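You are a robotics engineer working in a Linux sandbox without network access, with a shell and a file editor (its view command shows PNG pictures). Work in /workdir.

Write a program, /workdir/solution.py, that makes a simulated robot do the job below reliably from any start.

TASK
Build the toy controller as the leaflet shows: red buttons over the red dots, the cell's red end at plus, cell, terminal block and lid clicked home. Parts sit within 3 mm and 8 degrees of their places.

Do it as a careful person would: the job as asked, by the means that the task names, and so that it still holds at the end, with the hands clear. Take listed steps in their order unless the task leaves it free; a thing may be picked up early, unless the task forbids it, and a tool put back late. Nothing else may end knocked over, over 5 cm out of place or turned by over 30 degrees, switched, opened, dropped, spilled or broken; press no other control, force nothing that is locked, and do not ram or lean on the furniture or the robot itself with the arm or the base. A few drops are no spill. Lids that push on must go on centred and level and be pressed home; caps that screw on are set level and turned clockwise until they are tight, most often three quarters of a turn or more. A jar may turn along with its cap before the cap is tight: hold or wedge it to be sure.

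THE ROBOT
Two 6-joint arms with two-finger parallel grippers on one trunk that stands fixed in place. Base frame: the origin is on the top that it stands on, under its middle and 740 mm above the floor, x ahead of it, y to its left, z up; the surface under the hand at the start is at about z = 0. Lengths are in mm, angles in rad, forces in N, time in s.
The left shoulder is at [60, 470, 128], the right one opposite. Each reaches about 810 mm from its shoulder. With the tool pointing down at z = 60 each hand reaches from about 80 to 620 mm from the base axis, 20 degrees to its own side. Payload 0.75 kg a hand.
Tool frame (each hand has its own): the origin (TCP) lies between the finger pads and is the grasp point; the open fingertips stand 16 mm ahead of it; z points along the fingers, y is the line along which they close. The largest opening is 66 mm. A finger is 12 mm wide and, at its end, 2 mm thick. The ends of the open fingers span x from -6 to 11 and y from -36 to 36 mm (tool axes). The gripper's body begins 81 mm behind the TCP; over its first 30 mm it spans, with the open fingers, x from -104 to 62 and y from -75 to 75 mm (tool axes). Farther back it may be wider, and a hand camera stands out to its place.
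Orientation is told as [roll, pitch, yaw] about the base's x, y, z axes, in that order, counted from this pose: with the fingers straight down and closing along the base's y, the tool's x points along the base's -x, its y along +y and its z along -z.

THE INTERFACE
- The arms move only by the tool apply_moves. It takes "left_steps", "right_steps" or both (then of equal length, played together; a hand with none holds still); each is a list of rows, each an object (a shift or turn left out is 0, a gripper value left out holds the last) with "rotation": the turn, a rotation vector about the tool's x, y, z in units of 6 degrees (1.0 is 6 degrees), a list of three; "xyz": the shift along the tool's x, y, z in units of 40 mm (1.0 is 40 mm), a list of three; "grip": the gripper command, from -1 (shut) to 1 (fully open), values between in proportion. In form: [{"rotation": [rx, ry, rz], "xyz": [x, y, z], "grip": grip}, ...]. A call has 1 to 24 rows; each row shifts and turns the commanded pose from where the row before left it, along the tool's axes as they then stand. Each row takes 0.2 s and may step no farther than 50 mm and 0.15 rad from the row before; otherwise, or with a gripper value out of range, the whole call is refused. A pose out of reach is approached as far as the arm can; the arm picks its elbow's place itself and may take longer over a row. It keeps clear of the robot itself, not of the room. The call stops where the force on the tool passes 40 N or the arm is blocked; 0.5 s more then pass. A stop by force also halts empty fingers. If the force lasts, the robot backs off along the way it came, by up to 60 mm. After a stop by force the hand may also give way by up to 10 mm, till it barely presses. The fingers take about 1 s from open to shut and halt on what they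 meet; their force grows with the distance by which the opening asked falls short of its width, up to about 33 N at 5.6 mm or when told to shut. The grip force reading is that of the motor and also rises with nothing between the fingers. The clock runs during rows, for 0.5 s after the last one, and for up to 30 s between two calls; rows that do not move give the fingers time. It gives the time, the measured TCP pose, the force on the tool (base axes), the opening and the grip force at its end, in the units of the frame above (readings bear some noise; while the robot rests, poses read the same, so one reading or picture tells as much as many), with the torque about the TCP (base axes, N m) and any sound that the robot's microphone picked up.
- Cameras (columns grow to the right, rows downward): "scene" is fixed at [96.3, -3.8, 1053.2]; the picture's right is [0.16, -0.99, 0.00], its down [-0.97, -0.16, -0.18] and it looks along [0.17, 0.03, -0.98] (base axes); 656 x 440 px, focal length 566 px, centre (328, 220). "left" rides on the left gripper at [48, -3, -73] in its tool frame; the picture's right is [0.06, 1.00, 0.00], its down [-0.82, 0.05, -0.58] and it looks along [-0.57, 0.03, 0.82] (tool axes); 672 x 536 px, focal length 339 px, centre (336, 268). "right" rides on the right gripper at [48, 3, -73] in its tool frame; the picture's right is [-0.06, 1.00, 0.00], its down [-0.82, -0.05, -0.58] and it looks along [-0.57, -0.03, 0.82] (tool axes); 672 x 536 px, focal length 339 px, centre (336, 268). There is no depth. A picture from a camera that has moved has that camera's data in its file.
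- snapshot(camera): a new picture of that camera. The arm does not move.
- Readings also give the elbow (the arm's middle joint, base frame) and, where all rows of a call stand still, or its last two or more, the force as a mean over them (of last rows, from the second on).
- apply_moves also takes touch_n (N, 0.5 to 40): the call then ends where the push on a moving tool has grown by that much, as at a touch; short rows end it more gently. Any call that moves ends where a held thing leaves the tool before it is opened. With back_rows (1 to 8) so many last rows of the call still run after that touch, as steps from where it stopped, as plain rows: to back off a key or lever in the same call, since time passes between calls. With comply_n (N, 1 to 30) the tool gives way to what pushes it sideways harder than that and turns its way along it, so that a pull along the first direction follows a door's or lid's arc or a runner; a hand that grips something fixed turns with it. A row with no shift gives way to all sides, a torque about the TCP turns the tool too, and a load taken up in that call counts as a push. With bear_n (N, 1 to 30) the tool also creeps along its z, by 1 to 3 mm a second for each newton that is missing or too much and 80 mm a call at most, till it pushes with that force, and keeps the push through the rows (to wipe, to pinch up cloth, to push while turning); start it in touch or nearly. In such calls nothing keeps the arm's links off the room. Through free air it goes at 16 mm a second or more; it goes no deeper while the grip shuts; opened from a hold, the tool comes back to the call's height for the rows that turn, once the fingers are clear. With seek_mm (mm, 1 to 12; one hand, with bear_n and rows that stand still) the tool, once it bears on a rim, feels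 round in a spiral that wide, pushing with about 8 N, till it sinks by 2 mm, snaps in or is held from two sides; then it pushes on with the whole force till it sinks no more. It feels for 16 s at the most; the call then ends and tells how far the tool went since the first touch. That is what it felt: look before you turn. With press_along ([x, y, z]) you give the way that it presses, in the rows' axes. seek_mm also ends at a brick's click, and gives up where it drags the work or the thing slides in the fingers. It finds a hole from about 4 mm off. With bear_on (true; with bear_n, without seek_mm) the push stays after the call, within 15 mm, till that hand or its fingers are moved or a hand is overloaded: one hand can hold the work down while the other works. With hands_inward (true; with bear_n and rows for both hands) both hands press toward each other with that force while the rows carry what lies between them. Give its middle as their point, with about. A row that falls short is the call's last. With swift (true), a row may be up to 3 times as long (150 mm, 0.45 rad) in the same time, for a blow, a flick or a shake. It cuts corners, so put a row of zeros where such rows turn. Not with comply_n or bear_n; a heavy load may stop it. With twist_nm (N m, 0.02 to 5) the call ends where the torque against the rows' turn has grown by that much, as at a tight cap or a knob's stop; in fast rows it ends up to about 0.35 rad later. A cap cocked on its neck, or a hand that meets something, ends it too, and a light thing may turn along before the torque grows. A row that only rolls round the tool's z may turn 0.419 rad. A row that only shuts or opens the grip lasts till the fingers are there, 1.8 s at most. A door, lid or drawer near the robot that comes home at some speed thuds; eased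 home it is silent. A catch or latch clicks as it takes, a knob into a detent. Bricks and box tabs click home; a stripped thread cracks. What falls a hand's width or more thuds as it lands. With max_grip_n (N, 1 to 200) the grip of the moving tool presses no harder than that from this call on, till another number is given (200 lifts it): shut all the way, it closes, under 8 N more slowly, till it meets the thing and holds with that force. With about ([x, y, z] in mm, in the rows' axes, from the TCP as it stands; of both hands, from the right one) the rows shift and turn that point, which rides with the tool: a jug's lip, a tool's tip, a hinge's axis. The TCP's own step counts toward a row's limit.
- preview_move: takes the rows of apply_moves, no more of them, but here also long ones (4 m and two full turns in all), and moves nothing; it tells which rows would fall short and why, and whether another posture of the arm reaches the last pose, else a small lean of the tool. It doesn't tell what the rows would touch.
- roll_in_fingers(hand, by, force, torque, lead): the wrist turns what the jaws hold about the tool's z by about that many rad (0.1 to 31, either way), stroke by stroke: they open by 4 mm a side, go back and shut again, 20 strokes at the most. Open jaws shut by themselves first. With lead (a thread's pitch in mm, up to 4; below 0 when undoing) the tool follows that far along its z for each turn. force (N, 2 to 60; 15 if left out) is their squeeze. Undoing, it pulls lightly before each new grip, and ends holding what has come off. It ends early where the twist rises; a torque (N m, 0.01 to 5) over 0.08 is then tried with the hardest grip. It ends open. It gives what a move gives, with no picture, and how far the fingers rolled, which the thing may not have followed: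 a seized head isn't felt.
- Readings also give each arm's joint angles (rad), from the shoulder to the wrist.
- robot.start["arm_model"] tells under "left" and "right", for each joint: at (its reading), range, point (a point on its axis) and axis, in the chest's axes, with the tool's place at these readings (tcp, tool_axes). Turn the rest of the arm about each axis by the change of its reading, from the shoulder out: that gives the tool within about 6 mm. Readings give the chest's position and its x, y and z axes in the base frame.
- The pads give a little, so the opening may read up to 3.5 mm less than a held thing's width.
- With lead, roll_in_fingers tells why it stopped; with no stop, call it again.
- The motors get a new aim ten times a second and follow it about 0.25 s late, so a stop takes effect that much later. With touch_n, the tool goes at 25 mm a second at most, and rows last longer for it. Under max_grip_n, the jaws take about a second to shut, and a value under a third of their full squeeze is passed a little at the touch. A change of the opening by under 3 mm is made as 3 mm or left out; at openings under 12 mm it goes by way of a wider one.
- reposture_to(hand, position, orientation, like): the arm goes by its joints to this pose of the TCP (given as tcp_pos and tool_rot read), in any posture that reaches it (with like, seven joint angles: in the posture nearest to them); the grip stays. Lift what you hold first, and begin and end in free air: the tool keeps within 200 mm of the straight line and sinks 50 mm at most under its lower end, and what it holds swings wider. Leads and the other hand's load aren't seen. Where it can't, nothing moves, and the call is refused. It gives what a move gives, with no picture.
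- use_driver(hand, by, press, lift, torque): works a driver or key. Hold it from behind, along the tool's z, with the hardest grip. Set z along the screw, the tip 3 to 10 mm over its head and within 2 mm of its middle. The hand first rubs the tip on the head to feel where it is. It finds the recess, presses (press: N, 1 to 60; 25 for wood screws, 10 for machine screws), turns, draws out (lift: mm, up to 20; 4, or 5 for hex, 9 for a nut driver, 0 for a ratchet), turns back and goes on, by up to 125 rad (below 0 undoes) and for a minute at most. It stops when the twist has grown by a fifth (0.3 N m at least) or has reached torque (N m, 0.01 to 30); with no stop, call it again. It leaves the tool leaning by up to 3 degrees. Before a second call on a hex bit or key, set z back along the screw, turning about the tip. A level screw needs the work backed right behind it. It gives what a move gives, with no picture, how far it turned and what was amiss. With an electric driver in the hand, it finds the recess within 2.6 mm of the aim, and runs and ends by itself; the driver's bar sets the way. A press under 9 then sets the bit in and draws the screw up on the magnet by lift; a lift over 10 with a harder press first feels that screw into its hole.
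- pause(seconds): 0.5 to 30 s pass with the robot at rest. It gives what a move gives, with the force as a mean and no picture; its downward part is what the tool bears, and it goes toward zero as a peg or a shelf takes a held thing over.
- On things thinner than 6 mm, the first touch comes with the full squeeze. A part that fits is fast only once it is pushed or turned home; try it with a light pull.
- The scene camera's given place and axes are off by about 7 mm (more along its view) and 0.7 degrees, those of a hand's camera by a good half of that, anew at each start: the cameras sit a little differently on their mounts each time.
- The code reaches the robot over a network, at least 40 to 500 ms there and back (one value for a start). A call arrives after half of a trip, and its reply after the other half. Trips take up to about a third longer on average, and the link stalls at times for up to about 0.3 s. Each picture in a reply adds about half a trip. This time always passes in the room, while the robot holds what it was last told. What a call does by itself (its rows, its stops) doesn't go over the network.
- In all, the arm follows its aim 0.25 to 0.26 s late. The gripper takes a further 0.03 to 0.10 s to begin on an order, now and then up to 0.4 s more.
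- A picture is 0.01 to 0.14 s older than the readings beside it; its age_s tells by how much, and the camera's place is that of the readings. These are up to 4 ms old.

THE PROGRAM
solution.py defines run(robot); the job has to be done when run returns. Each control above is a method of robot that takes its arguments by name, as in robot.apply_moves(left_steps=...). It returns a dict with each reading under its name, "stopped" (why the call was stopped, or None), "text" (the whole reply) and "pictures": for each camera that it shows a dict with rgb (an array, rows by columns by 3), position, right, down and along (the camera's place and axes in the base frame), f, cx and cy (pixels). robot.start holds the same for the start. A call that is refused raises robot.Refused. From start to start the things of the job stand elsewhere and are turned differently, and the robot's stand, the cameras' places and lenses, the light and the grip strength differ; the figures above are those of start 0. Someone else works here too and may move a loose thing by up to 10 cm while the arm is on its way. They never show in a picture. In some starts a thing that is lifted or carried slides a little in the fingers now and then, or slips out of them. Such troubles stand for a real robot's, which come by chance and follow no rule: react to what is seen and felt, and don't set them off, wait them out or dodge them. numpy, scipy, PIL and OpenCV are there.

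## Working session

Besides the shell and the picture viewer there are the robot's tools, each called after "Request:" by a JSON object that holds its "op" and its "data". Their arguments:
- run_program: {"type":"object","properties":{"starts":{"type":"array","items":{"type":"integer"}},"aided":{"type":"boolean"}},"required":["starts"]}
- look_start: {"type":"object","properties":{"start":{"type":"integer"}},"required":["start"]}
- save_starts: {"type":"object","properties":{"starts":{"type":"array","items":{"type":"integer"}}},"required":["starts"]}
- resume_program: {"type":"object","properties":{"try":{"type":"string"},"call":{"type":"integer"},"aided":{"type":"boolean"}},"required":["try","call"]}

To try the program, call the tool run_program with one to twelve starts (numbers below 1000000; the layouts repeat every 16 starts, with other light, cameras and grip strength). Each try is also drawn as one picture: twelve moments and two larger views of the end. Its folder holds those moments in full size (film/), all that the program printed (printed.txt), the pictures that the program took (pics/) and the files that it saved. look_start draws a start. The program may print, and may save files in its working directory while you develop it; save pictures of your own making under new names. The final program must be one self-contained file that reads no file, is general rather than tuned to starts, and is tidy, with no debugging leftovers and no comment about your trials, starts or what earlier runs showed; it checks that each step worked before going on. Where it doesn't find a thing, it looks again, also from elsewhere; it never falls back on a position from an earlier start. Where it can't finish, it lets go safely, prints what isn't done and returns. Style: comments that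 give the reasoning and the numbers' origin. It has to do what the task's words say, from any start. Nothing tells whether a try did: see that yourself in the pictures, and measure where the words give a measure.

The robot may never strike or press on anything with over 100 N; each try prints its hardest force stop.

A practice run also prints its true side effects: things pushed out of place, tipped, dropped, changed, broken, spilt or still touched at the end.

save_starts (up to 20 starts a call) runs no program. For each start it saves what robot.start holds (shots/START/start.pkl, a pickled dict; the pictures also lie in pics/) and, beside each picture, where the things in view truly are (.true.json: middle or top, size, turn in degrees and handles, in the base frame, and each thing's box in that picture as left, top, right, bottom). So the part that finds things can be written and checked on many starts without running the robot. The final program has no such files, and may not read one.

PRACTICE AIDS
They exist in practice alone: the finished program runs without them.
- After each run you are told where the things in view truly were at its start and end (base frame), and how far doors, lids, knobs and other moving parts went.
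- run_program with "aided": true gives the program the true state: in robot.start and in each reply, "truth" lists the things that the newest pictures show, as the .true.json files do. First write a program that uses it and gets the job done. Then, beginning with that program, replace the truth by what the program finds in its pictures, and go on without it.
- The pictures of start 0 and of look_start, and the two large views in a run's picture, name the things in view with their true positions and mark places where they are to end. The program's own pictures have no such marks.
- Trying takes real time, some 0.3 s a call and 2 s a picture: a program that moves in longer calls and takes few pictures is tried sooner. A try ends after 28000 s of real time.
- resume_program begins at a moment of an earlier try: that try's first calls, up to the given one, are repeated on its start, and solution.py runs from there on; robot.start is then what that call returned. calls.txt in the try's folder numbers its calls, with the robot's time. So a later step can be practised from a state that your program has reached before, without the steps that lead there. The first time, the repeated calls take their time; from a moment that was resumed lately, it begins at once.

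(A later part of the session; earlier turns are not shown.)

```bash
cd /workdir; wc -l src/*.py dev/*.py; ls runs; cat build.py
```

```text
  125 src/a_geometry.py
  171 src/b_shapes.py
  301 src/c_render.py
  124 src/d_calibration.py
  323 src/e_scene.py
  144 src/f_arm.py
  172 src/g_plan.py
  291 src/h_job.py
   25 dev/creep.py
   13 dev/logger.py
   13 dev/run.py
    1 dev/short.py
   89 dev/survey.py
 1792 total
002_start1
003_start0
004_start0
005_start0
006_start14
006_start6
007_start0
007_start1
007_start10
007_start11
007_start12
007_start13
007_start15
007_start3
007_start4
007_start7
007_start8
007_start9
008_start2
009_start10
010_start10
010_start7
011_start3
012_start0
012_start9
import sys,glob
parts=sorted(glob.glob('/workdir/src/[a-y]_*.py'))
text=''.join(open(p).read() for p in parts)
for extra in sys.argv[1:]: text+='\n\n'+open(extra).read()
open('/workdir/solution.py','w').write(text)
compile(text,'solution.py','exec');print(len(text.split('\n')),'lines')
```

```bash
cd /workdir; cat src/a_geometry.py src/b_shapes.py
```

```text
"""Builds the toy controller: cell, terminal block, eight switches, lid, eight key pads.

Everything is reckoned in the frame of the mat: origin on the table under the middle of the
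controller's housing, X to the robot's right, Y away from it, Z up; mm and rad.
"""
import copy
import functools
import itertools

import cv2
import numpy as np
from scipy.spatial import ConvexHull
from scipy.spatial.transform import Rotation


# ----------------------------------------------------------------------------- poses

def rot(vector):
    return Rotation.from_rotvec(vector).as_matrix()


def rotvec(matrix):
    return Rotation.from_matrix(matrix).as_rotvec()


def rx(a):
    c, s = np.cos(a), np.sin(a)
    return np.array([[1, 0, 0], [0, c, -s], [0, s, c]])


def ry(a):
    c, s = np.cos(a), np.sin(a)
    return np.array([[c, 0, s], [0, 1, 0], [-s, 0, c]])


def rz(a):
    c, s = np.cos(a), np.sin(a)
    return np.array([[c, -s, 0], [s, c, 0], [0, 0, 1]])


def pose(place=(0, 0, 0), axes=np.eye(3)):
    result = np.eye(4)
    result[:3, :3], result[:3, 3] = axes, place
    return result


def inverse(T):
    return pose(-T[:3, :3].T @ T[:3, 3], T[:3, :3].T)


def apply(T, points):
    return np.asarray(points) @ T[:3, :3].T + T[:3, 3]


def shifted(T, by):
    return pose(T[:3, 3] + by, T[:3, :3])


def nudged(T, step):
    """T moved by step[:3] and turned about its own origin by step[3:], in the outer axes."""
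    return pose(T[:3, 3] + step[:3], rot(step[3:]) @ T[:3, :3])


def difference(a, b):
    """The step that nudges b onto a."""
    return np.r_[a[:3, 3] - b[:3, 3], rotvec(a[:3, :3] @ b[:3, :3].T)]


def norm(vector, axis=-1):
    return np.linalg.norm(vector, axis=axis)


UP = np.array([0, 0, 1.0])
DEG = np.pi / 180


# ----------------------------------------------------------------------------- the arms' build

# Shoulders, link lengths and joint ranges are those of robot.start["arm_model"]. The left arm
# counts its three roll joints the other way round; here both are counted like the right one.
SHOULDER = {"left": np.array([60, 470, 128.0]), "right": np.array([60, -470, 128.0])}
JOINT_SIGN = {"left": np.array([-1, 1, 1, -1, 1, -1]), "right": np.ones(6)}
UPPER_ARM, FOREARM, HAND = np.array([59.55, 0, 300]), 300.0, 199.8
# The elbow is straight at 0.2 rad and the wrist at 0; both are kept bent.
JOINT_LOW = np.array([-3.0, -1.75, 0.42, -3.0, 0.15, -3.0])
JOINT_HIGH = np.array([3.0, 1.17, 3.05, 3.0, 2.14, 3.0])
FINGERS_DOWN = np.diag([-1.0, 1, -1])


def chain(side, q):
    """The tool's pose in the robot's frame, with each joint's axis and a point on it."""
    shoulder, waist = SHOULDER[side], rz(q[0])
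    upper = waist @ ry(q[1])
    elbow, fore = shoulder + upper @ UPPER_ARM, upper @ ry(q[2])
    wrist, rolled = elbow + FOREARM * fore[:, 2], fore @ rz(q[3])
    tool = rolled @ ry(q[4]) @ rz(q[5])
    axes = np.array([UP, waist[:, 1], waist[:, 1], fore[:, 2], rolled[:, 1], tool[:, 2]])
    return pose(wrist + HAND * tool[:, 2], tool), axes, np.array([shoulder] * 2 + [elbow] + [wrist] * 3)


def solve_joints(side, T):
    """Elbow-up joint angles for tool poses (..., 4, 4) in the robot's frame; NaN out of reach."""
    x, y, z = np.moveaxis(T[..., :3, 3] - HAND * T[..., :3, 2] - SHOULDER[side], -1, 0)
    waist, out = np.arctan2(y, x), np.hypot(x, y)
    upper, crank = norm(UPPER_ARM), np.arctan2(UPPER_ARM[0], UPPER_ARM[2])
    cosine = (out ** 2 + z ** 2 - upper ** 2 - FOREARM ** 2) / (2 * upper * FOREARM)
    bend = np.arccos(np.where(abs(cosine) <= 1, cosine, np.nan))
    lift = np.arctan2(out, z) - np.arctan2(FOREARM * np.sin(bend), upper + FOREARM * np.cos(bend))
    cw, sw, ce, se = np.cos(waist), np.sin(waist), np.cos(lift + bend), np.sin(lift + bend)
    fore = np.stack([np.stack([cw * ce, sw * ce, -se], -1), np.stack([-sw, cw, 0 * cw], -1),
                     np.stack([cw * se, sw * se, ce], -1)], -2)
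    M = fore @ T[..., :3, :3]
    return np.stack([waist, lift - crank, bend + crank, np.arctan2(M[..., 1, 2], M[..., 0, 2]),
                     np.arccos(np.clip(M[..., 2, 2], -1, 1)), np.arctan2(M[..., 2, 1], -M[..., 2, 0])], -1)


def joint_loads(side, q):
    """Rough torque of the arm's own weight on each joint (N m), for links of 0.8, 0.7 and 0.9 kg."""
    tool, axes, at = chain(side, q)
    loads = np.zeros(6)
    for middle, mass, n in (((at[1] + at[2]) / 2, 0.8, 2), ((at[2] + at[3]) / 2, 0.7, 3),
                            (at[3] + 90 * tool[:3, 2], 0.9, 6)):
        lever = (middle - at[:n]) / 1000
        loads[:n] += 9.81 * mass * (axes[:n, 1] * lever[:, 0] - axes[:n, 0] * lever[:, 1])
    return loads


# ----------------------------------------------------------------------------- shapes
# A shape is a list of flat faces (corners, outward normal, material). All sizes below were
# measured by matching renderings to hand-camera pictures, with the mat's grid as the scale.

def span(half, middle=0):
    return middle - half, middle + half


def hull(material, points):
    points, faces = np.array(points, float), []
    for plane in np.unique(ConvexHull(points).equations.round(5) + 0.0, axis=0):
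        corners = points[abs(points @ plane[:3] + plane[3]) < 5e-3]
        spokes = corners - corners.mean(0)
        order = np.argsort(np.arctan2(spokes @ np.cross(plane[:3], spokes[0]), spokes @ spokes[0]))
        faces.append((corners[order], plane[:3], material))
    return faces


def block(material, xs, ys, zs):
    return hull(material, list(itertools.product(xs, ys, zs)))


def ring(middle, radius, axis, n):
    t = np.arange(n) * 2 * np.pi / n
    return np.array(middle) + np.roll(np.c_[0 * t, radius * np.cos(t), radius * np.sin(t)], axis, 1)


def rod(material, middle, radius, axis, ends, n=20):
    return hull(material, np.vstack([ring(middle + np.eye(3)[axis] * end, radius, axis, n) for end in ends]))


def spot(material, middle, radius, axis, sign=1, n=10):
    """A round mark on a face whose normal is +-axis."""
    return [(ring(middle, radius, axis, n)[::sign], sign * np.eye(3)[axis], material)]


def moved(faces, T):
    return [(apply(T, corners), T[:3, :3] @ normal, material) for corners, normal, material in faces]


def socket(half_x, half_y, wall, bottom, top, lead, drop):
    """Four wooden walls round an opening, whose mouth widens by `lead` over its last `drop` mm."""
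    faces = []
    for k in range(4):
        along, inner = (half_x + wall, half_y) if k % 2 == 0 else (half_y + wall, half_x)
        section = [(inner, bottom), (inner + wall, bottom), (inner + wall, top), (inner + lead, top),
                   (inner, top - drop)]
        side = hull("wood", [(x, y, z) for x in span(along) for y, z in section])
        faces += moved(side, pose(axes=rz(k * np.pi / 2)))
    return faces


class Model:
    """A shape made ready for rendering. Faces of one material and direction share one shade."""

    def __init__(self, faces):
        most = max(len(face[0]) for face in faces)
        self.faces = faces
        self.corners = np.array([np.vstack([c] + [c[-1:]] * (most - len(c))) for c, _, _ in faces])
        self.points = np.unique(self.corners.reshape(-1, 3).round(2), axis=0)
        self.normals = np.array([normal for _, normal, _ in faces])
        self.offsets = (self.normals * self.corners[:, 0]).sum(1)
        keys = [(material, *np.round(normal * 2.2).astype(int)) for _, normal, material in faces]
        shades = list(dict.fromkeys(keys))
        self.shade = np.array([shades.index(key) + 1 for key in keys])
        self.materials = [None] + [key[0] for key in shades]


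MAT_TOP, FLOOR, POCKET_TOP, WALL_TOP = 11.0, 14.0, 20.0, 38.0
MAT_X, MAT_Y = span(340), (-80, 220)
GRID_PITCH = 20.0
# The eight arms of the two crosses, left cross first; each frame's x points away from its cross.
ARMS_OF_CROSSES = [pose([x, 0, 0], rz(k * np.pi / 2)) for x in (-58, 58) for k in range(4)]
DOTS = np.array([apply(arm, [30, 0, FLOOR]) for arm in ARMS_OF_CROSSES])
STANDS = [pose([165 + 45 * k, y, 0]) for y in (-15, 55) for k in range(4)]


def housing_faces():
    faces = moved(socket(11.25, 5.8, 2.15, FLOOR, 19, 1, 1.6), pose([0, 24, 0]))
    for arm, dot in zip(ARMS_OF_CROSSES, DOTS):
        faces += moved(socket(14.25, 5.25, 2.15, FLOOR, POCKET_TOP, 1, 1.6), arm @ pose([23, 0, 0]))
        faces += spot("red", dot + 0.3 * UP, 3.05, 2, n=16)
    for s, colour in ((-1, "black"), (1, "red")):
        faces += block("wood", span(27.8), span(1, -24 + 8.4 * s), (FLOOR, 21))
        faces += block(colour, (28.4 * s, 37.7 * s), span(6.9, -24), (FLOOR, 24.8))
        contact = [(25.8, FLOOR), (28.4, FLOOR), (28.4, 24.8), (26.6, 24.8), (25.8, 23.6)]
        faces += hull("metal", [(s * x, y, z) for y in span(6.9, -24) for x, z in contact])
    for xs, ys in ((span(3.5, 33.2), span(1, -24)), (span(1, 33.2), span(3.5, -24)),
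                   (span(3.3, -33.2), span(1.6, -21.6))):
        faces += block("white", xs, ys, (24, 25))
    return faces


def stand_faces():
    return socket(5.55, 2.6, 4, MAT_TOP, 20.5, 0.9, 1.6)


def mat_faces():
    """The mat with what is fixed to it: pad stands, the cell's rest, the stops round the housing."""
    faces = [(corners, normal, None if normal[2] > 0.5 else material)
             for corners, normal, material in block("wood", MAT_X, MAT_Y, (0, MAT_TOP))]
    for stand in STANDS:
        faces += moved(stand_faces(), stand)
    for s in (-1, 1):
        faces += block("wood", span(20, -255), span(1.6, 165 + 7.5 * s), (MAT_TOP, 14))
        for t in (-1, 1):
            faces += block("wood", (86 * s, 110.5 * s), (48.3 * t, 56.5 * t), (MAT_TOP, 20))
            faces += block("wood", (102.3 * s, 110.5 * s), (34 * t, 56.5 * t), (MAT_TOP, 20))
    return faces


def shell_faces():
    """The housing's see-through floor and walls."""
    return block(None, span(102), span(48), (MAT_TOP, FLOOR)) + socket(99, 45, 3, MAT_TOP, WALL_TOP, 0, 1)


# Each part's frame is in the middle of its body, z up and x along its length as it is fitted.
def switch_faces():
    faces = block("black", span(13.9), span(4.85), span(7.9))
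    faces += block("red", span(2.45, 7), span(2.2), (7, 10.5))
    for x in (-5, 1.5, 8):
        faces += block("metal", span(1.7, x), span(5.15), (-7.5, -3.6))
    for s in (-1, 1):
        faces += spot("brass", (11, 4.9 * s, 5), 1.6, 1, s) + spot("brass", (-11, 4.9 * s, -5), 1.6, 1, s)
    return faces


def terminal_faces():
    """Screws on top; the wire holes face -y, toward the wires in the housing."""
    faces = block("green", span(10.9), span(5.4), span(7.4))
    for x in (-7.5, -2.5, 2.5, 7.5):
        faces += block("steel", span(1.55, x), (-5.6, -5), (-2.2, 2))
        faces += spot("steel", (x, 0, 7.5), 2.1, 2)
    return faces


def pad_faces():
    return block("wood", span(11), span(6.5), span(4)) + block("wood", span(5), span(2), (-16, -3))


def cell_faces():
    return rod("blue", (0, 0, 0), 7.05, 0, (-24.7, 14.8)) + rod("red", (0, 0, 0), 7.05, 0, (14.8, 24.7))


def lid_faces():
    """The knob and the collars of the slots; the plate is see-through. z = 0 is the plate's top."""
    faces = rod("white", (0, 0, 0), 10.9, 2, (0, 14.5), 24)
    for arm in ARMS_OF_CROSSES:
        faces += moved(socket(2.33, 5.35, 2.15, 0, 2.2, 1.2, 1.6), arm @ pose([30, 0, 0]))
    return faces


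def finger_section(z):
    """(least x, greatest x, thickness) of a finger at the tool's z: it widens behind its tip."""
    back = TIP - z
    return -1.5 - 0.18 * back, 8.5 + 0.26 * back, 2 + 0.3 * back


def finger_faces(opening, length):
    faces = []
    for s in (-1, 1):
        sections = [(z, *finger_section(z)) for z in (TIP, TIP - length)]
        faces += hull("black", [(x, s * (opening / 2 + t), z) for z, x0, x1, thick in sections
                                for x in (x0, x1) for t in (0, thick)])
    return faces


TIP, TIP_MIDDLE, WIDE_OPEN = 15.8, 3.5, 66.0
HOUSING, FIXTURES = Model(housing_faces()), Model(housing_faces() + mat_faces())
```

```bash
cd /workdir; cat src/c_render.py src/d_calibration.py
```

```text
# ----------------------------------------------------------------------------- pictures and rendering

FOCAL, CENTRE, SIZE = 339.0, np.array([336.0, 268.0]), (672, 536)     # the hand cameras' lens


MAT_COLOUR = np.array([70, 85, 100], np.float32)      # pictures are balanced to give the mat this colour


class View:
    """A hand picture in balanced colours, with the camera's pose and the pixels that can be trusted."""

    def __init__(self, camera, rgb, usable):
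        self.camera, self.rgb, self.usable = camera, rgb, usable

    def likeness(self):
        """For each material, how much each pixel looks like it (-1 to 1), by its log colour ratios."""
        light = np.log(blur(self.rgb, 0.7) + 6)
        level, a, b = light[..., 1], light[..., 0] - light[..., 1], light[..., 2] - light[..., 1]

        def all_of(*terms):
            return np.clip(np.min(terms, 0), -1, 1)

        # The mat lies at (a, b) = (-0.17, 0.15), the table at (0.05, -0.05), black plastic between.
        sheen = all_of((0.065 - np.hypot(a + 0.045, b - 0.055)) / 0.025, (4.75 - level) / 0.15)
        green = all_of((-0.38 - a) / 0.12, (-0.08 - b) / 0.1)
        bright = np.clip((level - 4.7) / 0.4, 0, 1)
        red = all_of((a - 0.4) / 0.2, (b + 0.3) / 0.1)
        halo = all_of(np.zeros_like(a), grow(red > 0, 3) - 1.0, -red)       # round a button, red bleeds into black
        return {"red": red, "blue": all_of((b - 0.33) / 0.1),
                "green": green, "steel": -green,
                "wood": all_of((0.07 * bright - 0.11 - b) / 0.04, (b + 0.45) / 0.05, (0.13 - abs(a - 0.01)) / 0.04),
                "black": np.max([sheen, halo, all_of((3.7 - level) / 0.35, (0.3 - abs(a)) / 0.1)], 0),
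                "white": all_of((level - 4.95) / 0.1, (0.1 - abs(a)) / 0.03, (0.1 - abs(b - 0.04)) / 0.03),
                "cloth": all_of((-0.42 - b) / 0.1, (a + 0.2) / 0.1)}

    def fixtures(self):
        """Shades and 1/depth of the mat and all that is fixed to it."""
        return render(FIXTURES, inverse(self.camera))

    def shows(self, points):
        """Which of these points lie in the trusted part of the picture, not behind something fixed."""
        pixels, depths = project(self.camera, points), apply(inverse(self.camera), points)[..., 2]
        u, v = np.moveaxis(np.clip(pixels, 0, np.array(SIZE) - 1).astype(int), -1, 0)
        inside = ((pixels > 2) & (pixels < np.array(SIZE) - 2)).all(-1)
        return inside & self.usable[v, u] & (self.fixtures[1][v, u] * (depths - 3) < 1)

    def without(self, *things):
        """The same view, not trusted where these (model, pose) pairs stand in it."""
        usable = self.usable
        for model, where in things:
            usable = usable & ~grow(silhouette(model, where, self.camera), 2)
        view = copy.copy(self)
        view.usable = usable
        return view


def blur(image, sigma):
    return cv2.GaussianBlur(image, (0, 0), sigma, borderType=cv2.BORDER_REPLICATE) if sigma else image


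def grow(mask, by):
    return cv2.dilate(mask.astype(np.uint8), np.ones((2 * by + 1,) * 2, np.uint8)) > 0


def rays(pixels):
    return np.c_[(np.asarray(pixels) - CENTRE) / FOCAL, np.ones(len(pixels))]


def project(camera, points):
    local = apply(inverse(camera), points)
    return local[..., :2] / np.maximum(local[..., 2:], 1e-3) * FOCAL + CENTRE


def on_plane(camera, pixels, height):
    """Where these pixels' rays meet a level plane (very far off for rays that don't go down)."""
    directions = rays(pixels) @ camera[:3, :3].T
    return camera[:3, 3] + directions * ((height - camera[2, 3]) / np.minimum(directions[:, 2:], -1e-3))


def render(model, M, window=(0, 0, *SIZE), scale=1.0):
    """Shade number and 1/depth over a window of the picture, for the model at M in the camera's frame."""
    x0, y0, x1, y1 = window
    X, Y = ((((np.arange(round((b - a) * scale)) + 0.5) / scale + a - c) / FOCAL).astype(np.float32)
            for a, b, c in ((x0, x1, CENTRE[0]), (y0, y1, CENTRE[1])))
    shades, nearness = np.zeros((len(Y), len(X)), np.uint8), np.zeros((len(Y), len(X)), np.float32)
    corners, normals = apply(M, model.corners), model.normals @ M[:3, :3].T
    offsets = model.offsets + normals @ M[:3, 3]
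    front = np.nonzero((offsets < -1e-3) & (corners[..., 2].min(1) > 3))[0]
    corners, planes = corners[front], (normals[front] / offsets[front, None]).astype(np.float32)
    flat = corners[..., :2] / corners[..., 2:]
    columns = np.searchsorted(X, [flat[..., 0].min(1), flat[..., 0].max(1)])
    rows = np.searchsorted(Y, [flat[..., 1].min(1), flat[..., 1].max(1)])
    # Each edge bounds its face from the left or from the right; `cuts` is where, row by row.
    edges = np.cross(np.roll(corners, -1, 1), corners)
    slope = np.where(abs(edges[..., :1]) < 1e-6, 1e-6, edges[..., :1])
    cuts = -(edges[..., 1:2] * Y + edges[..., 2:] + 1e-3) / slope
    lefts, rights = np.where(slope > 0, cuts, -9).max(1), np.where(slope < 0, cuts, 9).min(1)
    for i in np.nonzero((columns[1] > columns[0]) & (rows[1] > rows[0]))[0]:
        u, v = slice(*columns[:, i]), slice(*rows[:, i])
        near = planes[i, 0] * X[u] + (planes[i, 1] * Y[v, None] + planes[i, 2])
        seen = (X[u] >= lefts[i, v, None]) & (X[u] <= rights[i, v, None]) & (near > nearness[v, u])
        np.copyto(nearness[v, u], near, where=seen)
        shades[v, u][seen] = model.shade[front[i]]
    return shades, nearness


def silhouette(model, where, camera):
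    return render(model, inverse(camera) @ where)[0] > 0


def window_round(camera, points, margin):
    local = apply(inverse(camera), points)
    pixels = project(camera, points)[local[:, 2] > 3]
    if not len(pixels):
        return None
    low, high = np.maximum(pixels.min(0) - margin, 0), np.minimum(pixels.max(0) + margin, SIZE)
    return (*low.astype(int), *high.astype(int)) if (high - low).min() > margin + 2 else None


def crop(image, window):
    return image[window[1]:window[3], window[0]:window[2]]


def imitate(model, where, view, soften):
    """Paints the model as the view's camera would see it, to be compared with the real picture.

    Nothing is assumed about the light: each shade gets the colour that suits the picture best, and
    the background is carried in from round the outline. Both pictures are blurred by `soften`.
    """
    window = window_round(view.camera, apply(where, model.points), 8 + 3 * soften)
    if window is None:
        return None
    shades, nearness = render(model, inverse(view.camera) @ where, window, 3)
    nearness = nearness[1::3, 1::3]
    hidden = (nearness > 0) & (crop(view.fixtures[1], window) * (1 - 3 * nearness) > nearness)
    real, usable = crop(view.rgb, window), crop(view.usable, window) & ~hidden
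    present = np.nonzero(np.bincount(shades.ravel())[1:])[0] + 1
    if not len(present):
        return None
    sigma = np.hypot(0.7, soften)       # 0.7 px is the cameras' own blur
    cover = [cv2.resize((shades == k).view(np.uint8) * np.uint8(255), real.shape[1::-1],
                        interpolation=cv2.INTER_AREA).astype(np.float32) / 255 for k in present]
    outside = ((blur(sum(cover), 0.6 * sigma + 0.4) < 0.03) & usable).astype(np.float32)
    cover = np.stack([blur(c, sigma) for c in cover], -1)
    solid = cover.sum(-1)
    used = (solid > 0.02) & (blur(usable.astype(np.float32), sigma) > 0.97)
    if used.sum() < 30:
        return None
    known = np.dstack([real * outside[..., None], outside])
    known = blur(known, 2.5) + 0.02 * cv2.blur(known, (25, 25))
    background = known[..., :3] / (known[..., 3:] + 1e-9)
    behind = (1 - solid)[..., None] * background
    real = blur(real, soften)
    A, wanted, weight = cover[used], (real - behind)[used], np.ones(used.sum(), np.float32)
    for _ in range(2):
        weighted = A * weight[:, None]
        colours = np.linalg.solve(weighted.T @ A + 0.3 * np.eye(len(present)),
                                  weighted.T @ wanted + 0.3 * wanted.sum(0) / A.sum()).astype(np.float32)
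        misfit = ((wanted - A @ colours) ** 2).sum(1)
        weight = 1 / (1 + misfit / (4 * np.median(misfit) + 1))
    return dict(real=real, painted=cover @ colours + behind, background=background, used=used, window=window,
                nearness=nearness)


def pull_of_view(model, where, view, soften):
    """Normal equations for the nudge of the model that makes its painting more like the picture."""
    shown = imitate(model, where, view, soften)
    if shown is None:
        return np.zeros((6, 6)), np.zeros(6)
    reach = 2 * int(2 * np.hypot(1, soften)) + 1
    nearness = cv2.dilate(shown["nearness"], np.ones((reach, reach), np.uint8))
    gx, gy = (cv2.Sobel(shown["painted"], -1, a, 1 - a, ksize=1) / 2 for a in (1, 0))
    contrast = (gx * gx + gy * gy).sum(-1)
    edge = shown["used"] & (nearness > 0) & (contrast > 0.5)
    if edge.sum() < 10:
        return np.zeros((6, 6)), np.zeros(6)
    ray = rays(np.argwhere(edge)[:, ::-1] + 0.5 + shown["window"][:2])
    near, axes = nearness[edge][:, None], view.camera[:3, :3]
    lever = apply(view.camera, ray / near) - where[:3, 3]
    J = 0
    for k, gradient in enumerate((gx, gy)):
        flow = (axes[:, k] - ray[:, k:k + 1] * axes[:, 2]) * FOCAL * near
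        J = J - gradient[edge][..., None] * np.c_[flow, np.cross(lever, flow)][:, None]
    error = (shown["real"] - shown["painted"])[edge]
    misfit = (error ** 2).sum(1)
    # Glare, shadows and stray things count little; neighbouring pixels are not independent.
    weight = 1 / (np.median(misfit) + 0.05 * contrast[edge] + 2 + misfit / 3) / (6 + 6 * soften ** 2)
    J = J.reshape(-1, 6)
    weighted = J.T * np.repeat(weight, 3)
    return weighted @ J, weighted @ error.ravel()


def fit(model, where, views, doubt, softens=(2, 2, 1, 1, 0, 0), axes=np.eye(3)):
    """Refines a model's pose on the views. `doubt` is how far it may shift and turn along these axes."""
    expected, both = where, np.kron(np.eye(2), axes)
    prior = both / np.array(doubt, float) ** 2 @ both.T
    for soften in softens:
        H, g = prior.copy(), prior @ difference(expected, where)
        for view in views:
            more_H, more_g = pull_of_view(model, where, view, soften)
            H, g = H + more_H, g + more_g
        # The colours adapt to a misplaced model and so damp each step; 1.25 makes up for it.
        where = nudged(where, 1.25 * np.linalg.solve(H, g))
    return where


# ----------------------------------------------------------------------------- the mat's grid

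def line_points(rgb, where):
    """Sub-pixel points on thin bright lines, with the lines' normals."""
    light = blur(np.log(rgb.sum(2) + 18), 1.3)
    gx, gy = cv2.Sobel(light, -1, 1, 0, ksize=1) / 2, cv2.Sobel(light, -1, 0, 1, ksize=1) / 2
    xx, yy = cv2.Sobel(light, -1, 2, 0, ksize=1), cv2.Sobel(light, -1, 0, 2, ksize=1)
    xy = cv2.Sobel(gx, -1, 0, 1, ksize=1) / 2
    strength = np.maximum(np.hypot((xx - yy) / 2, xy) - (xx + yy) / 2, 0)
    angle = np.arctan2(blur(-2 * xy * strength, 3), blur((yy - xx) * strength, 3)) / 2
    nx, ny = np.cos(angle), np.sin(angle)
    curve = xx * nx * nx + 2 * xy * nx * ny + yy * ny * ny
    peak = -(gx * nx + gy * ny) / np.minimum(curve, -1e-6)
    found = (curve < -0.007) & (abs(peak) < 0.55) & where
    _, labels, stats, _ = cv2.connectedComponentsWithStats(found.view(np.uint8))
    found &= stats[labels, cv2.CC_STAT_AREA] >= 12
    normals = np.c_[nx[found], ny[found]]
    return np.argwhere(found)[:, ::-1] + 0.5 + peak[found][:, None] * normals, normals


def settle_on_grid(camera, ray, family, widths):
    """Moves the camera till the rays meet the nearest grid lines. Gives pose, misses (px), information."""
    across, n = np.eye(3)[family], np.arange(len(ray))
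    for width in widths:
        direction = ray @ camera[:3, :3].T
        depth = (MAT_TOP - camera[2, 3]) / direction[:, 2]
        lever = direction * depth[:, None]
        miss = (lever[n, family] + camera[family, 3] + GRID_PITCH / 2) % GRID_PITCH - GRID_PITCH / 2
        slope = across - np.outer(direction[n, family] / direction[:, 2], UP)
        to_pixels = FOCAL / depth / norm((slope @ camera[:3, :3])[:, :2])
        J, miss = np.c_[slope, np.cross(lever, slope)] * to_pixels[:, None], miss * to_pixels
        weighted = J.T / (1 + (miss / width) ** 2) ** 2
        H = weighted @ J + np.diag([0.1] * 3 + [1e3] * 3)
        camera = nudged(camera, -np.linalg.solve(H, weighted @ miss))
    return camera, miss, H


def grid_guesses(camera, ray, planes):
    """Camera poses that suit the grid, for a reading that may be several degrees off."""
    for lean in itertools.product(np.arange(-3, 4) * 0.03, repeat=2):
        axes = rot([*lean, 0]) @ camera[:3, :3]
        normal = planes @ axes.T
        axes = rz(-np.angle(np.exp(4j * np.arctan2(normal[:, 1], normal[:, 0])).sum()) / 4) @ axes
        normal, direction = planes @ axes.T, ray @ axes.T
        family = (abs(normal[:, 1]) > abs(normal[:, 0])).astype(int)
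        # At the right height the lines of each family fall in step with the grid's pitch.
        heights = (camera[2, 3] - MAT_TOP) * np.exp(np.linspace(-0.15, 0.15, 31))
        turns = np.outer(heights, direction[np.arange(len(ray)), family] / -direction[:, 2]) / GRID_PITCH
        sums = np.array([np.exp(2j * np.pi * turns[:, family == k]).sum(1) for k in (0, 1)])
        best = np.argmax(abs(sums).sum(0))
        place = -np.angle(sums[:, best]) / (2 * np.pi) * GRID_PITCH
        place += np.round((camera[:2, 3] - place) / GRID_PITCH) * GRID_PITCH
        yield abs(sums[:, best]).sum(), pose([*place, heights[best] + MAT_TOP], axes)


def camera_from_grid(rgb, on_mat, camera, rough):
    """The camera's true pose (but for whole squares) and its covariance, or None."""
    pixels, normals = line_points(rgb, on_mat)
    near = norm(on_plane(camera, pixels, MAT_TOP) - camera[:3, 3]) < 2.5 * (camera[2, 3] - MAT_TOP)
    ray, normals = rays(pixels[near]), normals[near]
    if len(ray) < 200:
        return None
    planes = np.cross(ray, np.c_[-normals[:, 1], normals[:, 0], np.zeros(len(ray))])
    guesses = [camera]
    if rough:
        few = slice(None, None, len(ray) // 300 + 1)
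        guesses = [g for _, g in sorted(grid_guesses(camera, ray[few], planes[few]), key=lambda g: -g[0])[:4]]
    results = []
    for guess in guesses:
        normal = planes @ guess[:3, :3].T
        family = (abs(normal[:, 1]) > abs(normal[:, 0])).astype(int)
        results.append(settle_on_grid(guess, ray, family, (8, 5, 3, 2, 1, 0.7, 0.5, 0.5)))
    camera, miss, H = max(results, key=lambda result: (abs(result[1]) < 0.8).sum())
    if (abs(miss) < 0.8).mean() < 0.8:
        return None
    # Points along one line share their errors, so each counts as good to 1.5 px only.
    return camera, np.linalg.inv(H) * 1.5 ** 2


def bare_mat(rgb, usable, camera, slack):
    """Pixels that show the blue mat: the bluest wide stretch where the mat should be."""
    coarse = np.argwhere(np.ones((SIZE[1] // 4, SIZE[0] // 4)))[:, ::-1] * 4 + 2
    x, y, _ = on_plane(camera, coarse, MAT_TOP).T
    inside = (abs(x) < MAT_X[1] + slack) & (y > MAT_Y[0] - slack) & (y < MAT_Y[1] + slack)
    inside = np.kron(inside.reshape(SIZE[1] // 4, -1), np.ones((4, 4), bool)) & usable
    light = np.log(blur(rgb, 2) + 4)
    blue, green = light[..., 2] - light[..., 0], light[..., 2] - light[..., 1]
    if inside.sum() < 3000:
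        return np.zeros_like(usable)
    bluest = inside & (blue + green > np.percentile((blue + green)[inside], 80))
    return inside & (abs(blue - np.median(blue[bluest])) < 0.14) & (abs(green - np.median(green[bluest])) < 0.08)


# ----------------------------------------------------------------------------- calibration

# The hand cameras' nominal places on the tools, as the start's readings give them.
NOMINAL_EYE = {"left": pose([47.78, -2.59, -73.84], Rotation.from_matrix(
                   [[0.0607, -0.8166, -0.574], [0.9982, 0.0498, 0.0346], [0.0003, -0.5751, 0.8181]]).as_matrix()),
               "right": pose([47.68, 2.74, -73.41], Rotation.from_matrix(
                   [[-0.0589, -0.8167, -0.574], [0.9983, -0.0483, -0.0337], [-0.0002, -0.575, 0.8181]]).as_matrix())}
# The robot faces the mat from about 290 mm; the pictures settle where it really stands.
NOMINAL_BASE = pose([-40, -290, 0], rz(np.pi / 2))


def cross_matrix(v):
    return np.cross(np.eye(3), v)


def fingertip_shift(rgb, eye):
    """How far the open fingertips lie from where the camera at `eye` expects them (tool axes)."""
    light = np.log(blur(rgb.sum(2), 1) + 12)
    ends = []
    for s in (-1, 1):
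        def corner(back, side, thick):
            section = finger_section(TIP - back)
            return section[side], s * (WIDE_OPEN / 2 + thick * section[2]), TIP - back
        # The three edges that form each fingertip's outline.
        ends += [(corner(0, 0, 0), corner(0, 1, 0)), (corner(0, 0, 0), corner(20, 0, 0)),
                 (corner(0, 1, 1), corner(20, 1, 1))]
    ends = np.repeat(np.array(ends), 8, 0)
    points = ends[:, 0] + np.tile(np.linspace(0.15, 0.85, 8), 6)[:, None] * (ends[:, 1] - ends[:, 0])
    across = (project(eye, ends[:, 1]) - project(eye, ends[:, 0]))[:, ::-1] * [1, -1]
    core = project(eye, points * [0, 1.05, 0] + [TIP_MIDDLE, 0, TIP - 10])
    outward = across * (np.sign(((project(eye, points) - core) * across).sum(1)) / norm(across))[:, None]

    def sample(pixels):
        return cv2.remap(light, (pixels - 0.5).astype(np.float32), None, cv2.INTER_LINEAR)

    best = np.zeros(3)
    for step, n in ((0.8, 15), (0.2, 6), (0.05, 5)):
        shifts = best + step * np.array(list(itertools.product(range(-n, n + 1), repeat=3)))
        pixels, gap = project(eye, points + shifts[:, None]), outward * max(1, 2 * step)
        best = shifts[np.argmax(np.tanh((sample(pixels + gap) - sample(pixels - gap)) / 0.6).sum(1))]
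    return best


class Calibration:
    """Where a tool and its camera truly are for given joint readings, learnt from all its pictures.

    The unknowns are the joints' zeros, their give per N m, the base's pose and the camera's mount.
    """
    SPREAD = np.r_[0.006, 0.01, 0.01, 0.05, 0.05, 0.05, [0.001] * 3, [0.005] * 3,
                   60, 30, 4, 0.01, 0.01, 0.06, 0.4, 0.4, 0.6, [0.007] * 3]
    READING_NOISE = 0.0007

    def __init__(self, side):
        self.side, self.sightings = side, []
        self.mount = NOMINAL_EYE[side]
        self.set(np.zeros(24))
        self.covariance = np.diag(self.SPREAD ** 2)

    def set(self, errors):
        self.errors = errors
        self.base = nudged(NOMINAL_BASE, errors[12:18])
        self.eye = nudged(np.eye(4), errors[18:]) @ self.mount

    def joint_errors(self, q):
        return self.errors[:6] + self.errors[6:12] * joint_loads(self.side, q)

    def tool(self, q):
        return self.base @ chain(self.side, q + self.joint_errors(q))[0]

    def rough_joints(self, tools):
        """Readings for many tool poses at once, leaving out the slight give of the joints."""
        return solve_joints(self.side, inverse(self.base) @ tools) - self.errors[:6]

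    def joints(self, tool):
        q = self.rough_joints(tool)
        return q - self.errors[6:12] * joint_loads(self.side, q)

    def linearised(self, q):
        """The camera's pose, and the nudge that each unknown gives it."""
        loads = joint_loads(self.side, q)
        tool, axes, at = chain(self.side, q + self.errors[:6] + self.errors[6:12] * loads)
        tool, axes, at = self.base @ tool, axes @ self.base[:3, :3].T, apply(self.base, at)
        camera = tool @ self.eye
        by_joints = np.vstack([np.cross(axes, camera[:3, 3] - at).T, axes.T])
        by_base, by_mount = np.eye(6), np.eye(6)
        by_base[:3, 3:] = -cross_matrix(camera[:3, 3] - self.base[:3, 3])
        by_mount[:3, 3:] = -cross_matrix(self.eye[:3, 3])
        return camera, np.hstack([by_joints, by_joints * loads, by_base, np.kron(np.eye(2), tool[:3, :3]) @ by_mount])

    def predict(self, q):
        """The camera's pose and how uncertain its place is (mm)."""
        camera, J = self.linearised(q)
        return camera, np.sqrt(np.trace(J[:3] @ self.covariance @ J[:3].T))

    def learn(self, q, camera, covariance):
        self.sightings.append((q, camera, covariance + np.diag([0.1] * 3 + [0.0004] * 3) ** 2))
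        early = len(self.sightings) < 8
        for _ in range(4 if early else 1):
            H = np.diag(self.SPREAD ** -2)
            g = -H @ self.errors
            for q, camera, covariance in self.sightings:
                expected, J = self.linearised(q)
                weight = np.linalg.inv(covariance + self.READING_NOISE ** 2 * J[:, :6] @ J[:, :6].T)
                miss = difference(camera, expected)
                if not early:       # a stray sighting must not spoil the rest
                    weight = weight / (1 + miss @ weight @ miss / 60)
                H, g = H + J.T @ weight @ J, g + J.T @ weight @ miss
            self.covariance = np.linalg.inv(H)
            self.set(self.errors + self.covariance @ g)


def squares_off(rgb, camera):
    """By how many whole squares the camera is misplaced, going by the housing's red dots."""
    red = (rgb[..., 0] > 1.55 * rgb[..., 1]) & (rgb[..., 0] > 1.4 * rgb[..., 2]) & (rgb[..., 0] > 50)
    _, _, stats, middles = cv2.connectedComponentsWithStats(red.view(np.uint8))
    middles = middles[1:][stats[1:, cv2.CC_STAT_AREA] >= 8]
    if len(middles) < 4:
        return None
    gaps = (DOTS[:, None] - on_plane(camera, middles + 0.5, FLOOR)).reshape(-1, 3)
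    squares = np.round(gaps / GRID_PITCH) * GRID_PITCH + 0.0
    shifts, votes = np.unique(squares[norm(gaps - squares) < 2], axis=0, return_counts=True)
    return shifts[np.argmax(votes)] if len(votes) and votes.max() >= 4 else None
```

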